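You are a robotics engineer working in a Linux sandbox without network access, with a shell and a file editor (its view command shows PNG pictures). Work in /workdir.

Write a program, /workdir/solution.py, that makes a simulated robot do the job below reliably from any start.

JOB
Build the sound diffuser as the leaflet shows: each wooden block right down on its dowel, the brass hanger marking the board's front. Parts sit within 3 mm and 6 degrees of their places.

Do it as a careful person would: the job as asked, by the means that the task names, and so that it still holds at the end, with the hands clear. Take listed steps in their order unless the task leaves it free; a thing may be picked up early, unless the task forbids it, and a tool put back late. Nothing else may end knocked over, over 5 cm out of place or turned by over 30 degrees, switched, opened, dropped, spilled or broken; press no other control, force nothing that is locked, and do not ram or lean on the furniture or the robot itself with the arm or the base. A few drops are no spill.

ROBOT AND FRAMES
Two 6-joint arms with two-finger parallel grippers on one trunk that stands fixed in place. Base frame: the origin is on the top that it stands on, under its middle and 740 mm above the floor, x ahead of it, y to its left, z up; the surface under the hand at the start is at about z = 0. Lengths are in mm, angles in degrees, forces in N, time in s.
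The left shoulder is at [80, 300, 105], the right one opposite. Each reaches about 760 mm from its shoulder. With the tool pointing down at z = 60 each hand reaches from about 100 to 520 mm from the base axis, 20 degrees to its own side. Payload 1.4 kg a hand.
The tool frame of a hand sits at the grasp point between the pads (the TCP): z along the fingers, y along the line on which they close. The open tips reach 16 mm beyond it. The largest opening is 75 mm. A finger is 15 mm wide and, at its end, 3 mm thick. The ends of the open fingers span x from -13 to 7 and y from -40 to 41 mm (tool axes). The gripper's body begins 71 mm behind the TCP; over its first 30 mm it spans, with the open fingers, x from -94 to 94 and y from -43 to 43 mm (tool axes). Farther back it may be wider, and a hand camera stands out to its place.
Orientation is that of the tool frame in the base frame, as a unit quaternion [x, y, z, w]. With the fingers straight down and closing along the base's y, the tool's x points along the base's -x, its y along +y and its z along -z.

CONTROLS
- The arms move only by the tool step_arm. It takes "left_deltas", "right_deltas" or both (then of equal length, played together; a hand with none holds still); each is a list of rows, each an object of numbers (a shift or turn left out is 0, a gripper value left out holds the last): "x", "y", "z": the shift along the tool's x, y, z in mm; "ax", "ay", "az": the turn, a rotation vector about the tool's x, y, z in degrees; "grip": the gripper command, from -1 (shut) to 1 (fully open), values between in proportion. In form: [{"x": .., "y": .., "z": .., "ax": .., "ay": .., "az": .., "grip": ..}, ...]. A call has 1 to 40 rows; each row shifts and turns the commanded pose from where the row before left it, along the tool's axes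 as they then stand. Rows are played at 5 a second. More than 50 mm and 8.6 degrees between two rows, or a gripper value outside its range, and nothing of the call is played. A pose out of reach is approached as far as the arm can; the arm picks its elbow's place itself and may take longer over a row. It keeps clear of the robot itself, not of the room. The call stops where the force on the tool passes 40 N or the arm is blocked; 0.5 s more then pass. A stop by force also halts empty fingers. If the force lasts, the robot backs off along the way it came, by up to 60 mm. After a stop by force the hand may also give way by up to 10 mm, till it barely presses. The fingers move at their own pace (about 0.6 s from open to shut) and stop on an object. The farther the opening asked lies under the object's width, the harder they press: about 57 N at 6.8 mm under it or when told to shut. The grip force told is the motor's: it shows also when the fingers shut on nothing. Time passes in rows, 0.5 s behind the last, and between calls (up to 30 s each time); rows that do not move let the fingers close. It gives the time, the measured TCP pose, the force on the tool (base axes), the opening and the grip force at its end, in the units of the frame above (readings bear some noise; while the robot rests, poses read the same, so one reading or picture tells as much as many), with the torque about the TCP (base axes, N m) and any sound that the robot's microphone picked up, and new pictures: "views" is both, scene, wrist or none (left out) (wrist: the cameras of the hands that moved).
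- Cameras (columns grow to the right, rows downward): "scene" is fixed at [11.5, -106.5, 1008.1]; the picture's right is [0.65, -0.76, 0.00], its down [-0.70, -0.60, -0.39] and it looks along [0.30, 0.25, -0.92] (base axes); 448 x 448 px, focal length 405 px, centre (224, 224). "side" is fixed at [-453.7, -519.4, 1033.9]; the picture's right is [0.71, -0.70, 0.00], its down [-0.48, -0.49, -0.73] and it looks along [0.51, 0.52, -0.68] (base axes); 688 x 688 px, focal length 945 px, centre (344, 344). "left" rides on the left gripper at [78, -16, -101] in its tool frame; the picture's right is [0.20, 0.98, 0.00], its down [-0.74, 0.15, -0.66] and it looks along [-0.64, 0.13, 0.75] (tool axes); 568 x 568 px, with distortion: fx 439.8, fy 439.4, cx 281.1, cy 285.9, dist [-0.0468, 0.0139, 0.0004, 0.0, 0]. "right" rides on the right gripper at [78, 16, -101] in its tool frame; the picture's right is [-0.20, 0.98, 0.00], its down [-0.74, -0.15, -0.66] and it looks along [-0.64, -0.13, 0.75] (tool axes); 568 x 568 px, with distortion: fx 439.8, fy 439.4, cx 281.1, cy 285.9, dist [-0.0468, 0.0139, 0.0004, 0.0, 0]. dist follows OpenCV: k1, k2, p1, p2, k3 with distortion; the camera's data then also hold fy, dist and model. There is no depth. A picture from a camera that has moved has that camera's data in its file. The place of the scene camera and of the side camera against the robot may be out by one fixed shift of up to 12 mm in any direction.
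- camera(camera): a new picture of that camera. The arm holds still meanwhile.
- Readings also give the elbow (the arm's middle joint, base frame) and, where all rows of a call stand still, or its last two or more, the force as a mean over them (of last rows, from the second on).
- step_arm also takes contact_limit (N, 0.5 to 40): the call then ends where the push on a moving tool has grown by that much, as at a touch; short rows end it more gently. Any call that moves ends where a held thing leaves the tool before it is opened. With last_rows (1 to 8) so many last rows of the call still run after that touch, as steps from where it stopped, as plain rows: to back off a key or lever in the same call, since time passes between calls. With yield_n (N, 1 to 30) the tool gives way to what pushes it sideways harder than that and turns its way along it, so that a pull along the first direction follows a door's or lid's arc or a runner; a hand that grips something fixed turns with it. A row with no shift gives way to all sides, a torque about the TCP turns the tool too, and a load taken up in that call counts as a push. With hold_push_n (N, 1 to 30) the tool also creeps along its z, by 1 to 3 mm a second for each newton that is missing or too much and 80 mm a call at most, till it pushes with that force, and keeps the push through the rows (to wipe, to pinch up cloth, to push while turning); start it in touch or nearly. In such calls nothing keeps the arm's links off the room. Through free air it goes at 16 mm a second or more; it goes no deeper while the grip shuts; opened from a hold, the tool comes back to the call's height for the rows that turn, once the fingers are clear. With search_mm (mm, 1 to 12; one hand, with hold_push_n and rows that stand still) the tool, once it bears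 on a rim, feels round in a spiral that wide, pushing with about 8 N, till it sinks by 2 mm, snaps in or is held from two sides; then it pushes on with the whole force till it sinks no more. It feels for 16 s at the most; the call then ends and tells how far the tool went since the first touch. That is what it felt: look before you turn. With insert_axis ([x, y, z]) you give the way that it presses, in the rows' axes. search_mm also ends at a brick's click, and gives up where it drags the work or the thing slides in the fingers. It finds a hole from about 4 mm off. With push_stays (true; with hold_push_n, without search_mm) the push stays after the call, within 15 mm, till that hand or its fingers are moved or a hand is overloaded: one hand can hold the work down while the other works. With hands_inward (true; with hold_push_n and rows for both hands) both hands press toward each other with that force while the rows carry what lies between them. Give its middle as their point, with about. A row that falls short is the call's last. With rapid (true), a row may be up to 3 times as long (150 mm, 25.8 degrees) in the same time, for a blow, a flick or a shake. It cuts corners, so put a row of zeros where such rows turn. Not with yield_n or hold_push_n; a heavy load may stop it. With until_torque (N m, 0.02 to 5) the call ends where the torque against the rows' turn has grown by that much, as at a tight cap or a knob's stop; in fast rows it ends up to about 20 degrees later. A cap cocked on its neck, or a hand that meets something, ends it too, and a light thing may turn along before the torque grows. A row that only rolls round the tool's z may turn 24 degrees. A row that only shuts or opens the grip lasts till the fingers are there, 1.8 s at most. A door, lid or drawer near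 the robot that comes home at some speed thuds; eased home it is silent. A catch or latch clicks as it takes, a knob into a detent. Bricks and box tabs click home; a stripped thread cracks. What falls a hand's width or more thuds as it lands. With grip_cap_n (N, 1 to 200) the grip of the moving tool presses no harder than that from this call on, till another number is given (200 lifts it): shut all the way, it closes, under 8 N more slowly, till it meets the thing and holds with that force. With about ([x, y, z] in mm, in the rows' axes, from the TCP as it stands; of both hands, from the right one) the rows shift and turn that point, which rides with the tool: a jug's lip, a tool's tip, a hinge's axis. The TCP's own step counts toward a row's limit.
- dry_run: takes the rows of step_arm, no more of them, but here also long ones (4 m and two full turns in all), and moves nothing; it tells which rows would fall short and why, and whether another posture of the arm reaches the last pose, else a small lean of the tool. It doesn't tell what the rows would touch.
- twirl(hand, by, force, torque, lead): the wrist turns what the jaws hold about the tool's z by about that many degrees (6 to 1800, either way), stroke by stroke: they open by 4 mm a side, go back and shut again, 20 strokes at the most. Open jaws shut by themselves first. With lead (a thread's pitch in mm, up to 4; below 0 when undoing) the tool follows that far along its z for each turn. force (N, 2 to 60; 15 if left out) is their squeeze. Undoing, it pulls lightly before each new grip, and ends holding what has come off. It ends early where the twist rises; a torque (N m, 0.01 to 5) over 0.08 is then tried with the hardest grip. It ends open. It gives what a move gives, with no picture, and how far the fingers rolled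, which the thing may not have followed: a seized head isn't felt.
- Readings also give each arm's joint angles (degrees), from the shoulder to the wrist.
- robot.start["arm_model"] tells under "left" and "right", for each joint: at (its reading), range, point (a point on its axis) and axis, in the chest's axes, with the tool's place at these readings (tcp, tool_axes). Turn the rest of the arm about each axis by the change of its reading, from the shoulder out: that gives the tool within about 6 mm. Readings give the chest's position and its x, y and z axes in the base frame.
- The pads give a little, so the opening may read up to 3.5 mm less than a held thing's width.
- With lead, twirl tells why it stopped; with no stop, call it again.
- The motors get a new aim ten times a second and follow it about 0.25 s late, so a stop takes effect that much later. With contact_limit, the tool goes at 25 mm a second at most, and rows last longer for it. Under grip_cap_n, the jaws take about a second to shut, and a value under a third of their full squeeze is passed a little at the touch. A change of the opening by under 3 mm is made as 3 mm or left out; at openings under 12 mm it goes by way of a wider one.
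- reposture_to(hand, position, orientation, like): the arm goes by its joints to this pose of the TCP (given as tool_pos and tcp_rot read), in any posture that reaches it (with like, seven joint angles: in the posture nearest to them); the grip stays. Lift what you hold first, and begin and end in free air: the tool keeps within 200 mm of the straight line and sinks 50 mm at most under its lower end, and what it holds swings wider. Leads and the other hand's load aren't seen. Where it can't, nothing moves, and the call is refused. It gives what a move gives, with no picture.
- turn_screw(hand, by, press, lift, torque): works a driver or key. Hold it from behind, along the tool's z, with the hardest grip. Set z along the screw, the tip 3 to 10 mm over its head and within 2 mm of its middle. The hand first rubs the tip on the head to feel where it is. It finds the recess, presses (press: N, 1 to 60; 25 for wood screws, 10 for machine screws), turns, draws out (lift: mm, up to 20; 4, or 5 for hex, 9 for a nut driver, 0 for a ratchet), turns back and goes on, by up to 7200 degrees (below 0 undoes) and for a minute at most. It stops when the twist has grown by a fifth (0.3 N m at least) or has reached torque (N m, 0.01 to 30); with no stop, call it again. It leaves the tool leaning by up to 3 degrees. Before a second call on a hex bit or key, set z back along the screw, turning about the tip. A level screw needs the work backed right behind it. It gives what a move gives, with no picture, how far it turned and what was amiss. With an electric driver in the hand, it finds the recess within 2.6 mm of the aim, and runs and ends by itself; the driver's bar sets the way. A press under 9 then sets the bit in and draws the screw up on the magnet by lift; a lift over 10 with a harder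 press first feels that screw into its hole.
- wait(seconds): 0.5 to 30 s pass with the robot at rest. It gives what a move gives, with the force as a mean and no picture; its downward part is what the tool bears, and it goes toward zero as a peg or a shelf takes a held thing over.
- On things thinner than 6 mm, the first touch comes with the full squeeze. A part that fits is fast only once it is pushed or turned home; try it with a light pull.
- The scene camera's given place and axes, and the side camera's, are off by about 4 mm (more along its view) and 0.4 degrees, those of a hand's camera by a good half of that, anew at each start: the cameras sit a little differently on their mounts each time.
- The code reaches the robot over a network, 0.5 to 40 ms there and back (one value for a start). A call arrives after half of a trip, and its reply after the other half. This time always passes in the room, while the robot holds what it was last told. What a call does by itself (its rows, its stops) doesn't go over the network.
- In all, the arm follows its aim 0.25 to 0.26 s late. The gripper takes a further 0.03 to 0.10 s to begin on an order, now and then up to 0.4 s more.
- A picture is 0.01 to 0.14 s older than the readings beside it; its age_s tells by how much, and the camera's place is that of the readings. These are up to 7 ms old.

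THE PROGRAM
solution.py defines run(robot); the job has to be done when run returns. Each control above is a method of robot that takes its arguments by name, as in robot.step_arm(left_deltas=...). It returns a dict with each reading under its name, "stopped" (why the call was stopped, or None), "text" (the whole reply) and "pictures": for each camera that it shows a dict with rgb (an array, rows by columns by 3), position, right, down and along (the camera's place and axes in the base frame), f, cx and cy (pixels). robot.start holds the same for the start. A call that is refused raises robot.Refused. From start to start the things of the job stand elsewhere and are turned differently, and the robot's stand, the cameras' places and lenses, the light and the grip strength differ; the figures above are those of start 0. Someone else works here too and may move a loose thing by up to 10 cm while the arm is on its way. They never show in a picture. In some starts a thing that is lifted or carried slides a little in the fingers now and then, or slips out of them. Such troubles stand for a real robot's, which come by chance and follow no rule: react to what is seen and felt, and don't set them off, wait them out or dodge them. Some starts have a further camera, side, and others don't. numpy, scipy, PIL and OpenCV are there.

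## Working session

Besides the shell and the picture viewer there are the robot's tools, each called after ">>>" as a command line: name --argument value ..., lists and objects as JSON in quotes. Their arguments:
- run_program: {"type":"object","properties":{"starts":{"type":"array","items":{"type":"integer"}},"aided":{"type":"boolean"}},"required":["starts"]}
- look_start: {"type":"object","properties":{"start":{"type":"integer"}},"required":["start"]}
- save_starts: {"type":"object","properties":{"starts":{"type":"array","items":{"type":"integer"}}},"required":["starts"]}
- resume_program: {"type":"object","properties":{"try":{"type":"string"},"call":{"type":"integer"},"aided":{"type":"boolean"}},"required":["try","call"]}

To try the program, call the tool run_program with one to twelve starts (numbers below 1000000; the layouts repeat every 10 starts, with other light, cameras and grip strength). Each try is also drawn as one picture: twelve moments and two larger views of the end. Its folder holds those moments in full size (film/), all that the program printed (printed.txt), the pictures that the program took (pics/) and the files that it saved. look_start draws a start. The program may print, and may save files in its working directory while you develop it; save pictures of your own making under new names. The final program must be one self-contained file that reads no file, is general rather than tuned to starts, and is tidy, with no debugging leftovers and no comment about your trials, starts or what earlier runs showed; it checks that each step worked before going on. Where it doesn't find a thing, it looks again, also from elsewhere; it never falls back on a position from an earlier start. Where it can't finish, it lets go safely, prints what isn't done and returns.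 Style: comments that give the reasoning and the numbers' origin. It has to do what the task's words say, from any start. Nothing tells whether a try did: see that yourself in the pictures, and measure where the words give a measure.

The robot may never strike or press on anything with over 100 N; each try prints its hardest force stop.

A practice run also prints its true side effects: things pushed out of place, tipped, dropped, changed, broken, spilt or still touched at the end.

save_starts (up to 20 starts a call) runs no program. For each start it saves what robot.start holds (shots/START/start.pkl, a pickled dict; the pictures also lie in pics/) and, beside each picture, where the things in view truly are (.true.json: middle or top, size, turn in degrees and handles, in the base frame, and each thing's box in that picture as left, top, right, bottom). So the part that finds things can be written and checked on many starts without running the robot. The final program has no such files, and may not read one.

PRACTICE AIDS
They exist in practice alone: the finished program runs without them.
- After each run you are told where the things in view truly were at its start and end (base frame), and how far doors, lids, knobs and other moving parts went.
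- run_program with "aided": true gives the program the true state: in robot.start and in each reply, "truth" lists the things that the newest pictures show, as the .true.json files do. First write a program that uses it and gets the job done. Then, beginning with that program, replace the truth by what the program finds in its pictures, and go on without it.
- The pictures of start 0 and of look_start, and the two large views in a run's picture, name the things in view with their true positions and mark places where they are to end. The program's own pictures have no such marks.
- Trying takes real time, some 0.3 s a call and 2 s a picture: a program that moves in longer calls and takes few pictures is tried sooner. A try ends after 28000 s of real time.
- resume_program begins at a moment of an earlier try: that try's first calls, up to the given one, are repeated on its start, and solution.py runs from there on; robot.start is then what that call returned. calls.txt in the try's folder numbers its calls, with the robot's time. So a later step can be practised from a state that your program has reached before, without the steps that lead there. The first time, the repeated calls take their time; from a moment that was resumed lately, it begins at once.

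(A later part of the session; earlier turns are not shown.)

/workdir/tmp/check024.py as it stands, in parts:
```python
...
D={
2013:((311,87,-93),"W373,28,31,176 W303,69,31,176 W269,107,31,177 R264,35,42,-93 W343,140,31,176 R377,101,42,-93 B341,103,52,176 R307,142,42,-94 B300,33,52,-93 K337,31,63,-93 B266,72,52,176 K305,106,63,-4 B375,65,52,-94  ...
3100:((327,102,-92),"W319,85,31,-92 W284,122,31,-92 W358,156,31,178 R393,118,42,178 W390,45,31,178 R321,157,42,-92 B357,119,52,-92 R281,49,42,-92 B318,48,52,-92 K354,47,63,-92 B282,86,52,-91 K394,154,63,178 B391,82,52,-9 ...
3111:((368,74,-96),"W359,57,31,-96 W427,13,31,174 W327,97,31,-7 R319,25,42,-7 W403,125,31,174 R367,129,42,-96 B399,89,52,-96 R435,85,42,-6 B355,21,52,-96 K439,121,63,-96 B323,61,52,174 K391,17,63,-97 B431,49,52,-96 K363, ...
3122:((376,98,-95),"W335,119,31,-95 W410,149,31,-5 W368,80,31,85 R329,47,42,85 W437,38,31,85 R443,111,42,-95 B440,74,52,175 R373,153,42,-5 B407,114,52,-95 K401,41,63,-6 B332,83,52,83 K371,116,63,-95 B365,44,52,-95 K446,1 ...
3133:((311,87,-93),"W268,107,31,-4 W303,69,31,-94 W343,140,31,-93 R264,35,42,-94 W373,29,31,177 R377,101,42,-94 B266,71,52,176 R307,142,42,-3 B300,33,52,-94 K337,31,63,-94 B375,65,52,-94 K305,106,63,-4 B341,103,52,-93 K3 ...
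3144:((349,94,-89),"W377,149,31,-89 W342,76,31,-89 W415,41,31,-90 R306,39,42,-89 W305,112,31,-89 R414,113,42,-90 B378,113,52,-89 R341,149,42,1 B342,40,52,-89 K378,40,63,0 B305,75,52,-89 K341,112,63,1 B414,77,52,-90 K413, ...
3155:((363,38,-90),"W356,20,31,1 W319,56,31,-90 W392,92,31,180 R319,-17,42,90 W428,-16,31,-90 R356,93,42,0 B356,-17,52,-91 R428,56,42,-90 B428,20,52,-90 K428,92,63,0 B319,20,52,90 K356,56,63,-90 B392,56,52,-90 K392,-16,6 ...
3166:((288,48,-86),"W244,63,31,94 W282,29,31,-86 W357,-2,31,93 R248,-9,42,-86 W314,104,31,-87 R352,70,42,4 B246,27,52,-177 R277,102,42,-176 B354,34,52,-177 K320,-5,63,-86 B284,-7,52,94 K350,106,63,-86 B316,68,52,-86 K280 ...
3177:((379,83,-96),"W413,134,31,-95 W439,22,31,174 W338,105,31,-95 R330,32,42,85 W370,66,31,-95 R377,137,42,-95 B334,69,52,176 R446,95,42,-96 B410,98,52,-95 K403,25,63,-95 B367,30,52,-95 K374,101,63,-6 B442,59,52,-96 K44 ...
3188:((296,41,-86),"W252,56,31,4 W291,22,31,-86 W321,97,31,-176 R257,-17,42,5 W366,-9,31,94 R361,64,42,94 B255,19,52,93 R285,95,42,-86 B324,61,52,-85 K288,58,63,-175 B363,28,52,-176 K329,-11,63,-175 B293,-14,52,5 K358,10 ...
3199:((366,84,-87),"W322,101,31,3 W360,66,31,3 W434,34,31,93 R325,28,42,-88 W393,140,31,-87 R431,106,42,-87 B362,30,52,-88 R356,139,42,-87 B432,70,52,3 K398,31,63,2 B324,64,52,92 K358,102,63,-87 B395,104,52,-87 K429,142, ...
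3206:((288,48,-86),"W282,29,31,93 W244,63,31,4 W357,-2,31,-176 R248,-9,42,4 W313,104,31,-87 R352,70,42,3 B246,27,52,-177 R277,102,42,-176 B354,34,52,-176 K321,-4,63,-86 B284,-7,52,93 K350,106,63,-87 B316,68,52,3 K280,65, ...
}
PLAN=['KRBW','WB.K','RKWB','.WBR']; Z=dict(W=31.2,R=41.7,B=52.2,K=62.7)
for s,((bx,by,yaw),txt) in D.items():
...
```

>>> run_program --starts '[2013,3100,3111,3122,3133,3144,3155,3166,3177,3188,3199,3206]'

```text
start 2013: the program ran to its end; ended at 499 s after 407 calls; force stops 0; side effects: none; picture: runs/024_start2013/film.png
truly, at the start (base frame, mm): diffuser board middle [311.0, 87.0, 16.0], turned -93.0 degrees; white diffuser block middle [207.0, 224.0, 13.0], turned -88.0 degrees; white diffuser block middle [160.0, -4.0, 13.0], turned -110.0 degrees; white diffuser block middle [114.0, 155.0, 13.0], turned -128.0 degrees; red diffuser block middle [161.0, -72.0, 24.0], turned -74.0 degrees; white diffuser block middle [265.0, 232.0, 13.0], turned -79.0 degrees; red diffuser block middle [303.0, -53.0, 24.0], turned -97.0 degrees; blue diffuser block middle [328.0, 313.0, 34.0], turned -98.0 degrees; red diffuser block middle [311.0, -162.0, 24.0], turned -99.0 degrees; blue diffuser block middle [388.0, 211.0, 34.0], turned -99.0 degrees; black diffuser block middle [380.0, -37.0, 45.0], turned -97.0 degrees; blue diffuser block middle [428.0, 306.0, 34.0], turned -67.0 degrees; black diffuser block middle [384.0, -151.0, 45.0], turned -86.0 degrees; blue diffuser block middle [443.0, 211.0, 34.0], turned -86.0 degrees; black diffuser block middle [458.0, 20.0, 45.0], turned -100.0 degrees; orange knob middle [415.0, 410.0, 9.0], turned -180.0 degrees
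truly, at the end (base frame, mm): diffuser board middle [311.0, 87.0, 16.0], turned -93.0 degrees; white diffuser block middle [373.0, 28.0, 31.0], turned 176.0 degrees; white diffuser block middle [303.0, 69.0, 31.0], turned 176.0 degrees; white diffuser block middle [269.0, 107.0, 31.0], turned 177.0 degrees; red diffuser block middle [264.0, 35.0, 42.0], turned -93.0 degrees; white diffuser block middle [343.0, 140.0, 31.0], turned 176.0 degrees; red diffuser block middle [377.0, 101.0, 42.0], turned -93.0 degrees; blue diffuser block middle [341.0, 103.0, 52.0], turned 176.0 degrees; red diffuser block middle [307.0, 142.0, 42.0], turned -94.0 degrees; blue diffuser block middle [300.0, 33.0, 52.0], turned -93.0 degrees; black diffuser block middle [337.0, 31.0, 63.0], turned -93.0 degrees; blue diffuser block middle [266.0, 72.0, 52.0], turned 176.0 degrees; black diffuser block middle [305.0, 106.0, 63.0], turned -4.0 degrees; blue diffuser block middle [375.0, 65.0, 52.0], turned -94.0 degrees; black diffuser block middle [379.0, 137.0, 63.0], turned -93.0 degrees; white piano key middle [304.0, 422.0, 8.0], turned -89.0 degrees
Looking again: the white block is not where it was
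Done: every block is on its dowel.

start 3100: the program ran to its end; ended at 527 s after 398 calls; force stops 0; side effects: none; picture: runs/024_start3100/film.png
truly, at the start (base frame, mm): diffuser board middle [327.0, 102.0, 16.0], turned -92.0 degrees; white diffuser block middle [221.0, 234.0, 13.0], turned -77.0 degrees; white diffuser block middle [321.0, -105.0, 13.0], turned -80.0 degrees; white diffuser block middle [146.0, 224.0, 13.0], turned -73.0 degrees; red diffuser block middle [159.0, -12.0, 24.0], turned -94.0 degrees; white diffuser block middle [315.0, 224.0, 13.0], turned -93.0 degrees; red diffuser block middle [312.0, -30.0, 24.0], turned -108.0 degrees; blue diffuser block middle [299.0, 285.0, 34.0], turned -76.0 degrees; red diffuser block middle [181.0, -68.0, 24.0], turned -93.0 degrees; blue diffuser block middle [385.0, 221.0, 34.0], turned -90.0 degrees; black diffuser block middle [376.0, -47.0, 45.0], turned -111.0 degrees; blue diffuser block middle [412.0, 322.0, 34.0], turned -63.0 degrees; black diffuser block middle [387.0, -121.0, 45.0], turned -110.0 degrees; blue diffuser block middle [448.0, 246.0, 34.0], turned -81.0 degrees; black diffuser block middle [455.0, -70.0, 45.0], turned -78.0 degrees; orange knob middle [415.0, 410.0, 9.0], turned -180.0 degrees
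truly, at the end (base frame, mm): diffuser board middle [327.0, 102.0, 16.0], turned -92.0 degrees; white diffuser block middle [319.0, 85.0, 31.0], turned -92.0 degrees; white diffuser block middle [284.0, 122.0, 31.0], turned -92.0 degrees; white diffuser block middle [358.0, 156.0, 31.0], turned 178.0 degrees; red diffuser block middle [393.0, 118.0, 42.0], turned 178.0 degrees; white diffuser block middle [390.0, 45.0, 31.0], turned 178.0 degrees; red diffuser block middle [321.0, 157.0, 42.0], turned -92.0 degrees; blue diffuser block middle [357.0, 119.0, 52.0], turned -92.0 degrees; red diffuser block middle [281.0, 49.0, 42.0], turned -92.0 degrees; blue diffuser block middle [318.0, 48.0, 52.0], turned -92.0 degrees; black diffuser block middle [354.0, 47.0, 63.0], turned -92.0 degrees; blue diffuser block middle [282.0, 86.0, 52.0], turned -91.0 degrees; black diffuser block middle [394.0, 154.0, 63.0], turned 178.0 degrees; blue diffuser block middle [391.0, 82.0, 52.0], turned -92.0 degrees; black diffuser block middle [320.0, 121.0, 63.0], turned -2.0 degrees; white piano key middle [304.0, 422.0, 8.0], turned -89.0 degrees
Looking again: something has been moved
Done: every block is on its dowel.

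start 3111: the program ran to its end; ended at 583 s after 437 calls; force stops 0; side effects: none; picture: runs/024_start3111/film.png
truly, at the start (base frame, mm): diffuser board middle [368.0, 74.0, 16.0], turned -96.0 degrees; white diffuser block middle [222.0, 121.0, 13.0], turned -65.0 degrees; white diffuser block middle [138.0, 47.0, 13.0], turned -126.0 degrees; white diffuser block middle [184.0, 249.0, 13.0], turned -100.0 degrees; red diffuser block middle [167.0, -32.0, 24.0], turned -110.0 degrees; white diffuser block middle [275.0, 210.0, 13.0], turned -65.0 degrees; red diffuser block middle [332.0, -57.0, 24.0], turned -94.0 degrees; blue diffuser block middle [320.0, 290.0, 34.0], turned -78.0 degrees; red diffuser block middle [262.0, -119.0, 24.0], turned -64.0 degrees; blue diffuser block middle [378.0, 226.0, 34.0], turned -106.0 degrees; black diffuser block middle [400.0, -63.0, 45.0], turned -95.0 degrees; blue diffuser block middle [447.0, 287.0, 34.0], turned -112.0 degrees; black diffuser block middle [385.0, -124.0, 45.0], turned -79.0 degrees; blue diffuser block middle [455.0, 221.0, 34.0], turned -92.0 degrees; black diffuser block middle [456.0, -105.0, 45.0], turned -91.0 degrees; orange knob middle [415.0, 410.0, 9.0], turned -180.0 degrees
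truly, at the end (base frame, mm): diffuser board middle [368.0, 74.0, 16.0], turned -96.0 degrees; white diffuser block middle [359.0, 57.0, 31.0], turned -96.0 degrees; white diffuser block middle [427.0, 13.0, 31.0], turned 174.0 degrees; white diffuser block middle [327.0, 97.0, 31.0], turned -7.0 degrees; red diffuser block middle [319.0, 25.0, 42.0], turned -7.0 degrees; white diffuser block middle [403.0, 125.0, 31.0], turned 174.0 degrees; red diffuser block middle [367.0, 129.0, 42.0], turned -96.0 degrees; blue diffuser block middle [399.0, 89.0, 52.0], turned -96.0 degrees; red diffuser block middle [435.0, 85.0, 42.0], turned -6.0 degrees; blue diffuser block middle [355.0, 21.0, 52.0], turned -96.0 degrees; black diffuser block middle [439.0, 121.0, 63.0], turned -96.0 degrees; blue diffuser block middle [323.0, 61.0, 52.0], turned 174.0 degrees; black diffuser block middle [391.0, 17.0, 63.0], turned -97.0 degrees; blue diffuser block middle [431.0, 49.0, 52.0], turned -96.0 degrees; black diffuser block middle [363.0, 93.0, 63.0], turned -6.0 degrees; white piano key middle [304.0, 422.0, 8.0], turned -89.0 degrees
Looking again: the white block is not where it was
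Looking again: the black block is not where it was
Done: every block is on its dowel.

start 3122: the program ran to its end; ended at 532 s after 401 calls; force stops 0; side effects: none; picture: runs/024_start3122/film.png
truly, at the start (base frame, mm): diffuser board middle [376.0, 98.0, 16.0], turned -95.0 degrees; white diffuser block middle [260.0, 233.0, 13.0], turned -91.0 degrees; white diffuser block middle [160.0, 62.0, 13.0], turned -158.0 degrees; white diffuser block middle [178.0, 196.0, 13.0], turned -52.0 degrees; red diffuser block middle [153.0, -9.0, 24.0], turned -90.0 degrees; white diffuser block middle [315.0, 221.0, 13.0], turned -87.0 degrees; red diffuser block middle [320.0, -36.0, 24.0], turned -104.0 degrees; blue diffuser block middle [331.0, 274.0, 34.0], turned -99.0 degrees; red diffuser block middle [297.0, -120.0, 24.0], turned -67.0 degrees; blue diffuser block middle [396.0, 236.0, 34.0], turned -97.0 degrees; black diffuser block middle [375.0, -66.0, 45.0], turned -87.0 degrees; blue diffuser block middle [441.0, 320.0, 34.0], turned -124.0 degrees; black diffuser block middle [385.0, -163.0, 45.0], turned -113.0 degrees; blue diffuser block middle [460.0, 238.0, 34.0], turned -87.0 degrees; black diffuser block middle [437.0, -102.0, 45.0], turned -104.0 degrees; orange knob middle [415.0, 410.0, 9.0], turned -180.0 degrees
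truly, at the end (base frame, mm): diffuser board middle [376.0, 98.0, 16.0], turned -95.0 degrees; white diffuser block middle [335.0, 119.0, 31.0], turned -95.0 degrees; white diffuser block middle [410.0, 149.0, 31.0], turned -5.0 degrees; white diffuser block middle [368.0, 80.0, 31.0], turned 85.0 degrees; red diffuser block middle [329.0, 47.0, 42.0], turned 85.0 degrees; white diffuser block middle [437.0, 38.0, 31.0], turned 85.0 degrees; red diffuser block middle [443.0, 111.0, 42.0], turned -95.0 degrees; blue diffuser block middle [440.0, 74.0, 52.0], turned 175.0 degrees; red diffuser block middle [373.0, 153.0, 42.0], turned -5.0 degrees; blue diffuser block middle [407.0, 114.0, 52.0], turned -95.0 degrees; black diffuser block middle [401.0, 41.0, 63.0], turned -6.0 degrees; blue diffuser block middle [332.0, 83.0, 52.0], turned 83.0 degrees; black diffuser block middle [371.0, 116.0, 63.0], turned -95.0 degrees; blue diffuser block middle [365.0, 44.0, 52.0], turned -95.0 degrees; black diffuser block middle [446.0, 147.0, 63.0], turned -95.0 degrees; white piano key middle [304.0, 422.0, 8.0], turned -89.0 degrees
Looking again: the white block is not where it was
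Done: every block is on its dowel.

start 3133: the program ran to its end; ended at 497 s after 400 calls; force stops 0; side effects: none; picture: runs/024_start3133/film.png
truly, at the start (base frame, mm): diffuser board middle [311.0, 87.0, 16.0], turned -93.0 degrees; white diffuser block middle [207.0, 224.0, 13.0], turned -88.0 degrees; white diffuser block middle [160.0, -4.0, 13.0], turned -110.0 degrees; white diffuser block middle [114.0, 155.0, 13.0], turned -128.0 degrees; red diffuser block middle [161.0, -72.0, 24.0], turned -74.0 degrees; white diffuser block middle [265.0, 232.0, 13.0], turned -79.0 degrees; red diffuser block middle [303.0, -53.0, 24.0], turned -97.0 degrees; blue diffuser block middle [328.0, 313.0, 34.0], turned -98.0 degrees; red diffuser block middle [311.0, -162.0, 24.0], turned -99.0 degrees; blue diffuser block middle [388.0, 211.0, 34.0], turned -99.0 degrees; black diffuser block middle [380.0, -37.0, 45.0], turned -97.0 degrees; blue diffuser block middle [428.0, 306.0, 34.0], turned -67.0 degrees; black diffuser block middle [384.0, -151.0, 45.0], turned -86.0 degrees; blue diffuser block middle [443.0, 211.0, 34.0], turned -86.0 degrees; black diffuser block middle [458.0, 20.0, 45.0], turned -100.0 degrees; orange knob middle [415.0, 410.0, 9.0], turned -180.0 degrees
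truly, at the end (base frame, mm): diffuser board middle [311.0, 87.0, 16.0], turned -93.0 degrees; white diffuser block middle [268.0, 107.0, 31.0], turned -4.0 degrees; white diffuser block middle [303.0, 69.0, 31.0], turned -94.0 degrees; white diffuser block middle [343.0, 140.0, 31.0], turned -93.0 degrees; red diffuser block middle [264.0, 35.0, 42.0], turned -94.0 degrees; white diffuser block middle [373.0, 29.0, 31.0], turned 177.0 degrees; red diffuser block middle [377.0, 101.0, 42.0], turned -94.0 degrees; blue diffuser block middle [266.0, 71.0, 52.0], turned 176.0 degrees; red diffuser block middle [307.0, 142.0, 42.0], turned -3.0 degrees; blue diffuser block middle [300.0, 33.0, 52.0], turned -94.0 degrees; black diffuser block middle [337.0, 31.0, 63.0], turned -94.0 degrees; blue diffuser block middle [375.0, 65.0, 52.0], turned -94.0 degrees; black diffuser block middle [305.0, 106.0, 63.0], turned -4.0 degrees; blue diffuser block middle [341.0, 103.0, 52.0], turned -93.0 degrees; black diffuser block middle [379.0, 137.0, 63.0], turned -93.0 degrees; white piano key middle [307.0, 371.0, 8.0], turned -91.0 degrees
Done: every block is on its dowel.

start 3144: the program ran to its end; ended at 454 s after 386 calls; force stops 0; side effects: none; picture: runs/024_start3144/film.png
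truly, at the start (base frame, mm): diffuser board middle [349.0, 94.0, 16.0], turned -89.0 degrees; white diffuser block middle [227.0, 212.0, 13.0], turned -83.0 degrees; white diffuser block middle [215.0, -39.0, 13.0], turned -90.0 degrees; white diffuser block middle [237.0, 306.0, 13.0], turned -77.0 degrees; red diffuser block middle [150.0, -73.0, 24.0], turned -95.0 degrees; white diffuser block middle [283.0, 222.0, 13.0], turned -81.0 degrees; red diffuser block middle [311.0, -51.0, 24.0], turned -85.0 degrees; blue diffuser block middle [314.0, 297.0, 34.0], turned -86.0 degrees; red diffuser block middle [272.0, -125.0, 24.0], turned -99.0 degrees; blue diffuser block middle [404.0, 227.0, 34.0], turned -90.0 degrees; black diffuser block middle [383.0, -54.0, 45.0], turned -70.0 degrees; blue diffuser block middle [418.0, 289.0, 34.0], turned -69.0 degrees; black diffuser block middle [395.0, -138.0, 45.0], turned -64.0 degrees; blue diffuser block middle [459.0, 231.0, 34.0], turned -89.0 degrees; black diffuser block middle [453.0, -31.0, 45.0], turned -125.0 degrees; orange knob middle [415.0, 410.0, 9.0], turned -180.0 degrees
truly, at the end (base frame, mm): diffuser board middle [349.0, 94.0, 16.0], turned -89.0 degrees; white diffuser block middle [377.0, 149.0, 31.0], turned -89.0 degrees; white diffuser block middle [342.0, 76.0, 31.0], turned -89.0 degrees; white diffuser block middle [415.0, 41.0, 31.0], turned -90.0 degrees; red diffuser block middle [306.0, 39.0, 42.0], turned -89.0 degrees; white diffuser block middle [305.0, 112.0, 31.0], turned -89.0 degrees; red diffuser block middle [414.0, 113.0, 42.0], turned -90.0 degrees; blue diffuser block middle [378.0, 113.0, 52.0], turned -89.0 degrees; red diffuser block middle [341.0, 149.0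, 42.0], turned 1.0 degrees; blue diffuser block middle [342.0, 40.0, 52.0], turned -89.0 degrees; black diffuser block middle [378.0, 40.0, 63.0], turned 0.0 degrees; blue diffuser block middle [305.0, 75.0, 52.0], turned -89.0 degrees; black diffuser block middle [341.0, 112.0, 63.0], turned 1.0 degrees; blue diffuser block middle [414.0, 77.0, 52.0], turned -90.0 degrees; black diffuser block middle [413.0, 150.0, 63.0], turned -89.0 degrees; white piano key middle [304.0, 422.0, 8.0], turned -89.0 degrees
Done: every block is on its dowel.

start 3155: the program ran to its end; ended at 539 s after 427 calls; force stops 0; side effects: none; picture: runs/024_start3155/film.png
truly, at the start (base frame, mm): diffuser board middle [363.0, 38.0, 16.0], turned -90.0 degrees; white diffuser block middle [203.0, 132.0, 13.0], turned -123.0 degrees; white diffuser block middle [241.0, -108.0, 13.0], turned -94.0 degrees; white diffuser block middle [197.0, 225.0, 13.0], turned -64.0 degrees; red diffuser block middle [134.0, -48.0, 24.0], turned -57.0 degrees; white diffuser block middle [303.0, 178.0, 13.0], turned -91.0 degrees; red diffuser block middle [221.0, 8.0, 24.0], turned 31.0 degrees; blue diffuser block middle [300.0, 234.0, 34.0], turned -82.0 degrees; red diffuser block middle [320.0, -103.0, 24.0], turned -66.0 degrees; blue diffuser block middle [373.0, 170.0, 34.0], turned -88.0 degrees; black diffuser block middle [384.0, -98.0, 45.0], turned -78.0 degrees; blue diffuser block middle [408.0, 264.0, 34.0], turned -121.0 degrees; black diffuser block middle [381.0, -208.0, 45.0], turned -71.0 degrees; blue diffuser block middle [462.0, 204.0, 34.0], turned -87.0 degrees; black diffuser block middle [452.0, -138.0, 45.0], turned -84.0 degrees; orange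 knob middle [415.0, 360.0, 9.0], turned -180.0 degrees
truly, at the end (base frame, mm): diffuser board middle [363.0, 38.0, 16.0], turned -90.0 degrees; white diffuser block middle [356.0, 20.0, 31.0], turned 1.0 degrees; white diffuser block middle [319.0, 56.0, 31.0], turned -90.0 degrees; white diffuser block middle [392.0, 92.0, 31.0], turned 180.0 degrees; red diffuser block middle [319.0, -17.0, 42.0], turned 90.0 degrees; white diffuser block middle [428.0, -16.0, 31.0], turned -90.0 degrees; red diffuser block middle [356.0, 93.0, 42.0], turned 0.0 degrees; blue diffuser block middle [356.0, -17.0, 52.0], turned -91.0 degrees; red diffuser block middle [428.0, 56.0, 42.0], turned -90.0 degrees; blue diffuser block middle [428.0, 20.0, 52.0], turned -90.0 degrees; black diffuser block middle [428.0, 92.0, 63.0], turned 0.0 degrees; blue diffuser block middle [319.0, 20.0, 52.0], turned 90.0 degrees; black diffuser block middle [356.0, 56.0, 63.0], turned -90.0 degrees; blue diffuser block middle [392.0, 56.0, 52.0], turned -90.0 degrees; black diffuser block middle [392.0, -16.0, 63.0], turned -90.0 degrees; white piano key middle [304.0, 372.0, 8.0], turned -89.0 degrees
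Looking again: the blue block is not where it was
Done: every block is on its dowel.

start 3166: the program ran to its end; ended at 755 s after 508 calls; force stops 0; side effects: none; picture: runs/024_start3166/film.png
truly, at the start (base frame, mm): diffuser board middle [288.0, 48.0, 16.0], turned -86.0 degrees; white diffuser block middle [140.0, 154.0, 13.0], turned -79.0 degrees; white diffuser block middle [129.0, -23.0, 13.0], turned -113.0 degrees; white diffuser block middle [192.0, 237.0, 13.0], turned -92.0 degrees; red diffuser block middle [96.0, -83.0, 24.0], turned -83.0 degrees; white diffuser block middle [207.0, 180.0, 13.0], turned -114.0 degrees; red diffuser block middle [252.0, -105.0, 24.0], turned -67.0 degrees; blue diffuser block middle [279.0, 250.0, 34.0], turned -71.0 degrees; red diffuser block middle [344.0, -160.0, 24.0], turned -93.0 degrees; blue diffuser block middle [329.0, 187.0, 34.0], turned -93.0 degrees; black diffuser block middle [343.0, -100.0, 45.0], turned -33.0 degrees; blue diffuser block middle [344.0, 271.0, 34.0], turned -105.0 degrees; black diffuser block middle [406.0, -168.0, 45.0], turned -79.0 degrees; blue diffuser block middle [426.0, 86.0, 34.0], turned -80.0 degrees; black diffuser block middle [412.0, -80.0, 45.0], turned -73.0 degrees; orange knob middle [365.0, 360.0, 9.0], turned -180.0 degrees
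truly, at the end (base frame, mm): diffuser board middle [288.0, 48.0, 16.0], turned -86.0 degrees; white diffuser block middle [244.0, 63.0, 31.0], turned 94.0 degrees; white diffuser block middle [282.0, 29.0, 31.0], turned -86.0 degrees; white diffuser block middle [357.0, -2.0, 31.0], turned 93.0 degrees; red diffuser block middle [248.0, -9.0, 42.0], turned -86.0 degrees; white diffuser block middle [314.0, 104.0, 31.0], turned -87.0 degrees; red diffuser block middle [352.0, 70.0, 42.0], turned 4.0 degrees; blue diffuser block middle [246.0, 27.0, 52.0], turned -177.0 degrees; red diffuser block middle [277.0, 102.0, 42.0], turned -176.0 degrees; blue diffuser block middle [354.0, 34.0, 52.0], turned -177.0 degrees; black diffuser block middle [320.0, -5.0, 63.0], turned -86.0 degrees; blue diffuser block middle [284.0, -7.0, 52.0], turned 94.0 degrees; black diffuser block middle [350.0, 106.0, 63.0], turned -86.0 degrees; blue diffuser block middle [316.0, 68.0, 52.0], turned -86.0 degrees; black diffuser block middle [280.0, 65.0, 63.0], turned -87.0 degrees; white piano key middle [259.0, 423.0, 8.0], turned -90.0 degrees
Looking again: the red block is not where it was
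Looking again: something has been moved
Looking again: the block slipped out of the fingers
Done: every block is on its dowel.

start 3177: the program ran to its end; ended at 501 s after 398 calls; force stops 0; side effects: none; picture: runs/024_start3177/film.png
truly, at the start (base frame, mm): diffuser board middle [379.0, 83.0, 16.0], turned -96.0 degrees; white diffuser block middle [210.0, 231.0, 13.0], turned -107.0 degrees; white diffuser block middle [312.0, -107.0, 13.0], turned -92.0 degrees; white diffuser block middle [157.0, 164.0, 13.0], turned -63.0 degrees; red diffuser block middle [126.0, -37.0, 24.0], turned -54.0 degrees; white diffuser block middle [234.0, 96.0, 13.0], turned -96.0 degrees; red diffuser block middle [311.0, -41.0, 24.0], turned -90.0 degrees; blue diffuser block middle [310.0, 313.0, 34.0], turned -85.0 degrees; red diffuser block middle [329.0, -166.0, 24.0], turned -127.0 degrees; blue diffuser block middle [369.0, 222.0, 34.0], turned -81.0 degrees; black diffuser block middle [383.0, -54.0, 45.0], turned -91.0 degrees; blue diffuser block middle [411.0, 306.0, 34.0], turned -88.0 degrees; black diffuser block middle [423.0, -145.0, 45.0], turned -74.0 degrees; blue diffuser block middle [479.0, 250.0, 34.0], turned -77.0 degrees; black diffuser block middle [466.0, -59.0, 45.0], turned -103.0 degrees; orange knob middle [415.0, 410.0, 9.0], turned -180.0 degrees
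truly, at the end (base frame, mm): diffuser board middle [379.0, 83.0, 16.0], turned -96.0 degrees; white diffuser block middle [413.0, 134.0, 31.0], turned -95.0 degrees; white diffuser block middle [439.0, 22.0, 31.0], turned 174.0 degrees; white diffuser block middle [338.0, 105.0, 31.0], turned -95.0 degrees; red diffuser block middle [330.0, 32.0, 42.0], turned 85.0 degrees; white diffuser block middle [370.0, 66.0, 31.0], turned -95.0 degrees; red diffuser block middle [377.0, 137.0, 42.0], turned -95.0 degrees; blue diffuser block middle [334.0, 69.0, 52.0], turned 176.0 degrees; red diffuser block middle [446.0, 95.0, 42.0], turned -96.0 degrees; blue diffuser block middle [410.0, 98.0, 52.0], turned -95.0 degrees; black diffuser block middle [403.0, 25.0, 63.0], turned -95.0 degrees; blue diffuser block middle [367.0, 30.0, 52.0], turned -95.0 degrees; black diffuser block middle [374.0, 101.0, 63.0], turned -6.0 degrees; blue diffuser block middle [442.0, 59.0, 52.0], turned -96.0 degrees; black diffuser block middle [449.0, 131.0, 63.0], turned -96.0 degrees; white piano key middle [304.0, 422.0, 8.0], turned -89.0 degrees
Looking again: the white block is not where it was
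Done: every block is on its dowel.

start 3188: the program ran to its end; ended at 510 s after 410 calls; force stops 0; side effects: none; picture: runs/024_start3188/film.png
truly, at the start (base frame, mm): diffuser board middle [296.0, 41.0, 16.0], turned -86.0 degrees; white diffuser block middle [200.0, 180.0, 13.0], turned -103.0 degrees; white diffuser block middle [249.0, -120.0, 13.0], turned -81.0 degrees; white diffuser block middle [265.0, 188.0, 13.0], turned -80.0 degrees; red diffuser block middle [126.0, -76.0, 24.0], turned -113.0 degrees; white diffuser block middle [371.0, 176.0, 13.0], turned 109.0 degrees; red diffuser block middle [319.0, -105.0, 24.0], turned -20.0 degrees; blue diffuser block middle [323.0, 236.0, 34.0], turned -104.0 degrees; red diffuser block middle [367.0, -184.0, 24.0], turned -58.0 degrees; blue diffuser block middle [464.0, 97.0, 34.0], turned -95.0 degrees; black diffuser block middle [389.0, -105.0, 45.0], turned -106.0 degrees; blue diffuser block middle [414.0, 247.0, 34.0], turned -97.0 degrees; black diffuser block middle [449.0, -163.0, 45.0], turned -115.0 degrees; blue diffuser block middle [438.0, 171.0, 34.0], turned 111.0 degrees; black diffuser block middle [488.0, -37.0, 45.0], turned -108.0 degrees; orange knob middle [415.0, 360.0, 9.0], turned -180.0 degrees
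truly, at the end (base frame, mm): diffuser board middle [296.0, 41.0, 16.0], turned -86.0 degrees; white diffuser block middle [252.0, 56.0, 31.0], turned 4.0 degrees; white diffuser block middle [291.0, 22.0, 31.0], turned -86.0 degrees; white diffuser block middle [321.0, 97.0, 31.0], turned -176.0 degrees; red diffuser block middle [257.0, -17.0, 42.0], turned 5.0 degrees; white diffuser block middle [366.0, -9.0, 31.0], turned 94.0 degrees; red diffuser block middle [361.0, 64.0, 42.0], turned 94.0 degrees; blue diffuser block middle [255.0, 19.0, 52.0], turned 93.0 degrees; red diffuser block middle [285.0, 95.0, 42.0], turned -86.0 degrees; blue diffuser block middle [324.0, 61.0, 52.0], turned -85.0 degrees; black diffuser block middle [288.0, 58.0, 63.0], turned -175.0 degrees; blue diffuser block middle [363.0, 28.0, 52.0], turned -176.0 degrees; black diffuser block middle [329.0, -11.0, 63.0], turned -175.0 degrees; blue diffuser block middle [293.0, -14.0, 52.0], turned 5.0 degrees; black diffuser block middle [358.0, 100.0, 63.0], turned -175.0 degrees; white piano key middle [304.0, 372.0, 8.0], turned -89.0 degrees
Looking again: the blue block is not where it was
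Done: every block is on its dowel.

start 3199: the program ran to its end; ended at 536 s after 416 calls; force stops 0; side effects: none; picture: runs/024_start3199/film.png
truly, at the start (base frame, mm): diffuser board middle [366.0, 84.0, 16.0], turned -87.0 degrees; white diffuser block middle [248.0, 236.0, 13.0], turned -96.0 degrees; white diffuser block middle [210.0, -14.0, 13.0], turned -72.0 degrees; white diffuser block middle [118.0, 167.0, 13.0], turned -52.0 degrees; red diffuser block middle [128.0, -52.0, 24.0], turned -75.0 degrees; white diffuser block middle [214.0, 164.0, 13.0], turned -99.0 degrees; red diffuser block middle [181.0, 89.0, 24.0], turned -60.0 degrees; blue diffuser block middle [328.0, 288.0, 34.0], turned -84.0 degrees; red diffuser block middle [305.0, -150.0, 24.0], turned -86.0 degrees; blue diffuser block middle [391.0, 225.0, 34.0], turned -100.0 degrees; black diffuser block middle [390.0, -48.0, 45.0], turned -96.0 degrees; blue diffuser block middle [420.0, 332.0, 34.0], turned -117.0 degrees; black diffuser block middle [493.0, -116.0, 45.0], turned -105.0 degrees; blue diffuser block middle [449.0, 272.0, 34.0], turned -79.0 degrees; black diffuser block middle [371.0, -103.0, 45.0], turned -82.0 degrees; orange knob middle [415.0, 410.0, 9.0], turned -180.0 degrees
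truly, at the end (base frame, mm): diffuser board middle [366.0, 84.0, 16.0], turned -87.0 degrees; white diffuser block middle [322.0, 101.0, 31.0], turned 3.0 degrees; white diffuser block middle [360.0, 66.0, 31.0], turned 3.0 degrees; white diffuser block middle [434.0, 34.0, 31.0], turned 93.0 degrees; red diffuser block middle [325.0, 28.0, 42.0], turned -88.0 degrees; white diffuser block middle [393.0, 140.0, 31.0], turned -87.0 degrees; red diffuser block middle [431.0, 106.0, 42.0], turned -87.0 degrees; blue diffuser block middle [362.0, 30.0, 52.0], turned -88.0 degrees; red diffuser block middle [356.0, 139.0, 42.0], turned -87.0 degrees; blue diffuser block middle [432.0, 70.0, 52.0], turned 3.0 degrees; black diffuser block middle [398.0, 31.0, 63.0], turned 2.0 degrees; blue diffuser block middle [324.0, 64.0, 52.0], turned 92.0 degrees; black diffuser block middle [358.0, 102.0, 63.0], turned -87.0 degrees; blue diffuser block middle [395.0, 104.0, 52.0], turned -87.0 degrees; black diffuser block middle [429.0, 142.0, 63.0], turned -177.0 degrees; white piano key middle [307.0, 371.0, 8.0], turned -91.0 degrees
Done: every block is on its dowel.

start 3206: the program ran to its end; ended at 675 s after 479 calls; force stops 0; side effects: none; picture: runs/024_start3206/film.png
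truly, at the start (base frame, mm): diffuser board middle [288.0, 48.0, 16.0], turned -86.0 degrees; white diffuser block middle [140.0, 154.0, 13.0], turned -79.0 degrees; white diffuser block middle [129.0, -23.0, 13.0], turned -113.0 degrees; white diffuser block middle [192.0, 237.0, 13.0], turned -92.0 degrees; red diffuser block middle [96.0, -83.0, 24.0], turned -83.0 degrees; white diffuser block middle [207.0, 180.0, 13.0], turned -114.0 degrees; red diffuser block middle [252.0, -105.0, 24.0], turned -67.0 degrees; blue diffuser block middle [279.0, 250.0, 34.0], turned -71.0 degrees; red diffuser block middle [344.0, -160.0, 24.0], turned -93.0 degrees; blue diffuser block middle [329.0, 187.0, 34.0], turned -93.0 degrees; black diffuser block middle [343.0, -100.0, 45.0], turned -33.0 degrees; blue diffuser block middle [344.0, 271.0, 34.0], turned -105.0 degrees; black diffuser block middle [406.0, -168.0, 45.0], turned -79.0 degrees; blue diffuser block middle [426.0, 86.0, 34.0], turned -80.0 degrees; black diffuser block middle [412.0, -80.0, 45.0], turned -73.0 degrees; orange knob middle [365.0, 360.0, 9.0], turned -180.0 degrees
truly, at the end (base frame, mm): diffuser board middle [288.0, 48.0, 16.0], turned -86.0 degrees; white diffuser block middle [282.0, 29.0, 31.0], turned 93.0 degrees; white diffuser block middle [244.0, 63.0, 31.0], turned 4.0 degrees; white diffuser block middle [357.0, -2.0, 31.0], turned -176.0 degrees; red diffuser block middle [248.0, -9.0, 42.0], turned 4.0 degrees; white diffuser block middle [313.0, 104.0, 31.0], turned -87.0 degrees; red diffuser block middle [352.0, 70.0, 42.0], turned 3.0 degrees; blue diffuser block middle [246.0, 27.0, 52.0], turned -177.0 degrees; red diffuser block middle [277.0, 102.0, 42.0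], turned -176.0 degrees; blue diffuser block middle [354.0, 34.0, 52.0], turned -176.0 degrees; black diffuser block middle [321.0, -4.0, 63.0], turned -86.0 degrees; blue diffuser block middle [284.0, -7.0, 52.0], turned 93.0 degrees; black diffuser block middle [350.0, 106.0, 63.0], turned -87.0 degrees; blue diffuser block middle [316.0, 68.0, 52.0], turned 3.0 degrees; black diffuser block middle [280.0, 65.0, 63.0], turned -86.0 degrees; white piano key middle [259.0, 423.0, 8.0], turned -90.0 degrees
Looking again: something has been moved
Looking again: the block slipped out of the fingers
Done: every block is on its dowel.
```

```bash
cd /workdir && python3 - <<'EOF'
s=open('tmp/check022.py').read()
head,rest=s.split('D={',1); tail=rest[rest.index('}\nPLAN'):]
D='''
2013:((311,87,-93),"W373,28,31,176 W303,69,31,176 W269,107,31,177 R264,35,42,-93 W343,140,31,176 R377,101,42,-93 B341,103,52,176 R307,142,42,-94 B300,33,52,-93 K337,31,63,-93 B266,72,52,176 K305,106,63,-4 B375,65,52,-94 K379,137,63,-93"),
3100:((327,102,-92),"W319,85,31,-92 W284,122,31,-92 W358,156,31,178 R393,118,42,178 W390,45,31,178 R321,157,42,-92 B357,119,52,-92 R281,49,42,-92 B318,48,52,-92 K354,47,63,-92 B282,86,52,-91 K394,154,63,178 B391,82,52,-92 K320,121,63,-2"),
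3111:((368,74,-96),"W359,57,31,-96 W427,13,31,174 W327,97,31,-7 R319,25,42,-7 W403,125,31,174 R367,129,42,-96 B399,89,52,-96 R435,85,42,-6 B355,21,52,-96 K439,121,63,-96 B323,61,52,174 K391,17,63,-97 B431,49,52,-96 K363,93,63,-6"),
3122:((376,98,-95),"W335,119,31,-95 W410,149,31,-5 W368,80,31,85 R329,47,42,85 W437,38,31,85 R443,111,42,-95 B440,74,52,175 R373,153,42,-5 B407,114,52,-95 K401,41,63,-6 B332,83,52,83 K371,116,63,-95 B365,44,52,-95 K446,147,63,-95"),
3133:((311,87,-93),"W268,107,31,-4 W303,69,31,-94 W343,140,31,-93 R264,35,42,-94 W373,29,31,177 R377,101,42,-94 B266,71,52,176 R307,142,42,-3 B300,33,52,-94 K337,31,63,-94 B375,65,52,-94 K305,106,63,-4 B341,103,52,-93 K379,137,63,-93"),
3144:((349,94,-89),"W377,149,31,-89 W342,76,31,-89 W415,41,31,-90 R306,39,42,-89 W305,112,31,-89 R414,113,42,-90 B378,113,52,-89 R341,149,42,1 B342,40,52,-89 K378,40,63,0 B305,75,52,-89 K341,112,63,1 B414,77,52,-90 K413,150,63,-89"),
3155:((363,38,-90),"W356,20,31,1 W319,56,31,-90 W392,92,31,180 R319,-17,42,90 W428,-16,31,-90 R356,93,42,0 B356,-17,52,-91 R428,56,42,-90 B428,20,52,-90 K428,92,63,0 B319,20,52,90 K356,56,63,-90 B392,56,52,-90 K392,-16,63,-90"),
3166:((288,48,-86),"W244,63,31,94 W282,29,31,-86 W357,-2,31,93 R248,-9,42,-86 W314,104,31,-87 R352,70,42,4 B246,27,52,-177 R277,102,42,-176 B354,34,52,-177 K320,-5,63,-86 B284,-7,52,94 K350,106,63,-86 B316,68,52,-86 K280,65,63,-87"),
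3177:((379,83,-96),"W413,134,31,-95 W439,22,31,174 W338,105,31,-95 R330,32,42,85 W370,66,31,-95 R377,137,42,-95 B334,69,52,176 R446,95,42,-96 B410,98,52,-95 K403,25,63,-95 B367,30,52,-95 K374,101,63,-6 B442,59,52,-96 K449,131,63,-96"),
3188:((296,41,-86),"W252,56,31,4 W291,22,31,-86 W321,97,31,-176 R257,-17,42,5 W366,-9,31,94 R361,64,42,94 B255,19,52,93 R285,95,42,-86 B324,61,52,-85 K288,58,63,-175 B363,28,52,-176 K329,-11,63,-175 B293,-14,52,5 K358,100,63,-175"),
3199:((366,84,-87),"W322,101,31,3 W360,66,31,3 W434,34,31,93 R325,28,42,-88 W393,140,31,-87 R431,106,42,-87 B362,30,52,-88 R356,139,42,-87 B432,70,52,3 K398,31,63,2 B324,64,52,92 K358,102,63,-87 B395,104,52,-87 K429,142,63,-177"),
3206:((288,48,-86),"W282,29,31,93 W244,63,31,4 W357,-2,31,-176 R248,-9,42,4 W313,104,31,-87 R352,70,42,3 B246,27,52,-177 R277,102,42,-176 B354,34,52,-176 K321,-4,63,-86 B284,-7,52,93 K350,106,63,-87 B316,68,52,3 K280,65,63,-86"),
'''
open('tmp/check024.py','w').write(head+'D={'+D+tail)
EOF
python3 tmp/check024.py; md5sum solution.py tmp/solution_023.py; tail -8 solution.py
rm -f tmp/a.png; python3 - <<'EOF'
import cv2,glob,numpy as np
ims=[]
for d in sorted(glob.glob('/workdir/runs/024_start*')):
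    f=sorted(glob.glob(d+'/pics/*_scene.png'),key=lambda f:int(f.split('/')[-1].split('_')[0]))[-1]
    i=cv2.resize(cv2.imread(f),(360,360),interpolation=cv2.INTER_AREA); cv2.putText(i,d[-4:],(5,350),0,.7,(0,255,255),2); ims.append(i)
cv2.imwrite('/workdir/tmp/a.png',np.vstack([np.hstack(ims[k:k+4]) for k in (0,4,8)]))
EOF
```

```text
2013 plan ok worst 1.4 mm 1 deg
3100 plan ok worst 1.3 mm 1 deg
3111 plan ok worst 0.6 mm 1 deg
3122 plan ok worst 1.1 mm 2 deg
3133 plan ok worst 1.1 mm 1 deg
3144 plan ok worst 1.1 mm 1 deg
3155 plan ok worst 1.0 mm 1 deg
3166 plan ok worst 1.2 mm 1 deg
3177 plan ok worst 1.6 mm 2 deg
3188 plan ok worst 1.3 mm 1 deg
3199 plan ok worst 1.2 mm 1 deg
3206 plan ok worst 1.0 mm 1 deg
3e1ffe139cb34fede6dac13520d2527b  solution.py
3e1ffe139cb34fede6dac13520d2527b  tmp/solution_023.py


def run(robot):
    job = Job(robot)
    try:
        job.build()
    finally:
        job.finish()
```

View /workdir/tmp/a.png

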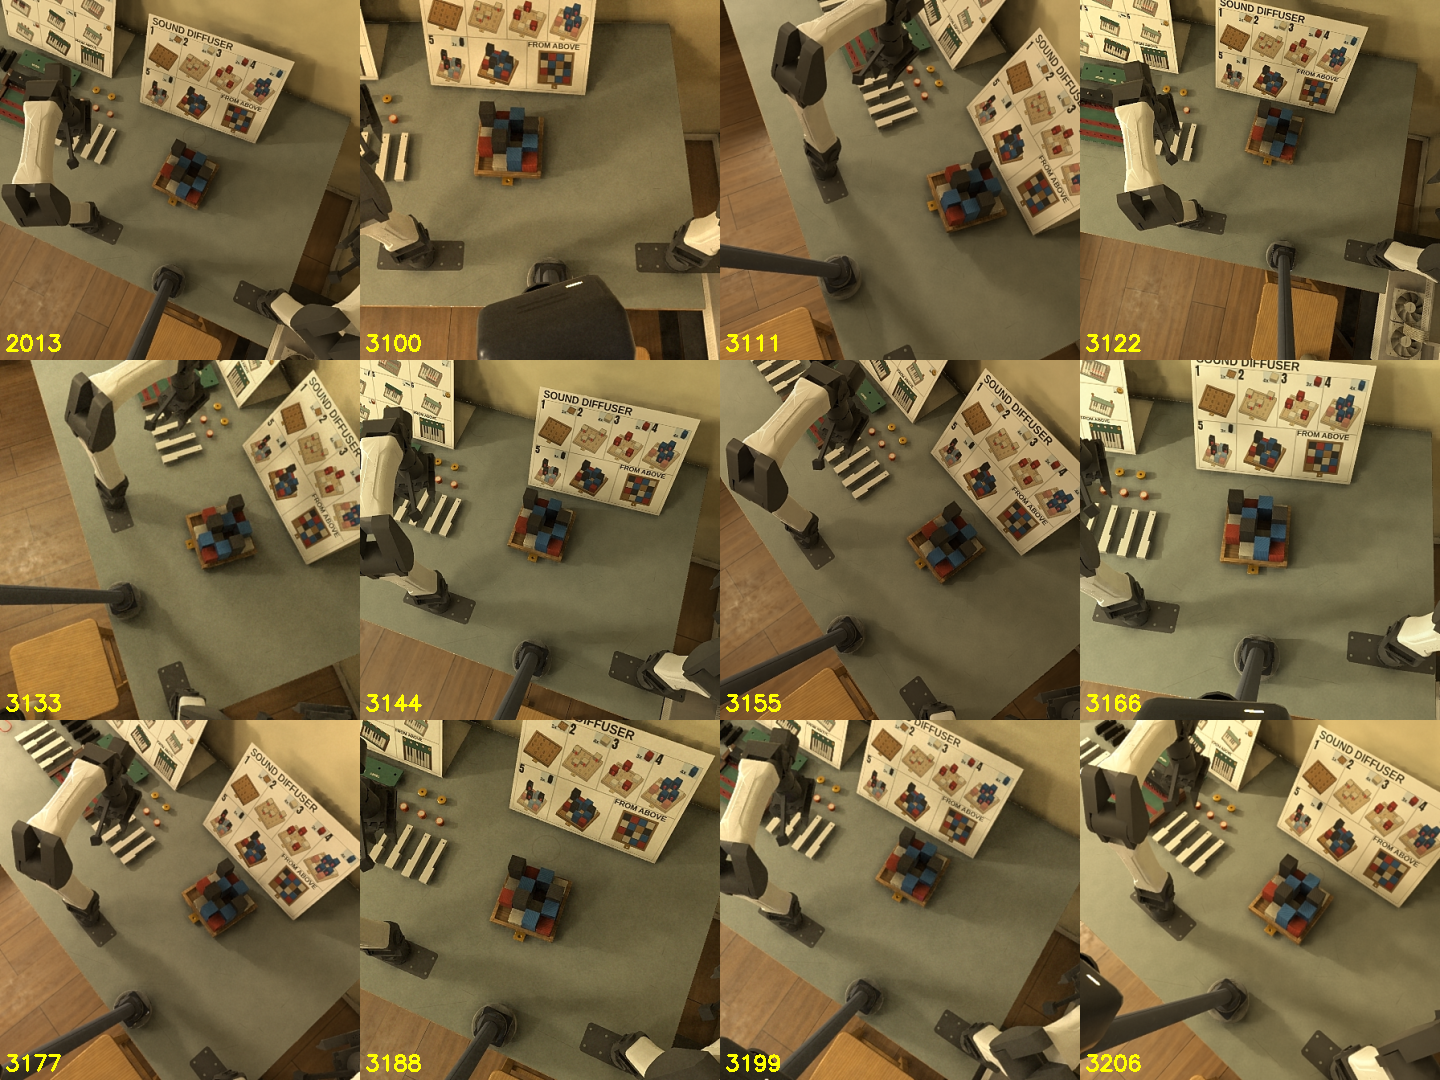

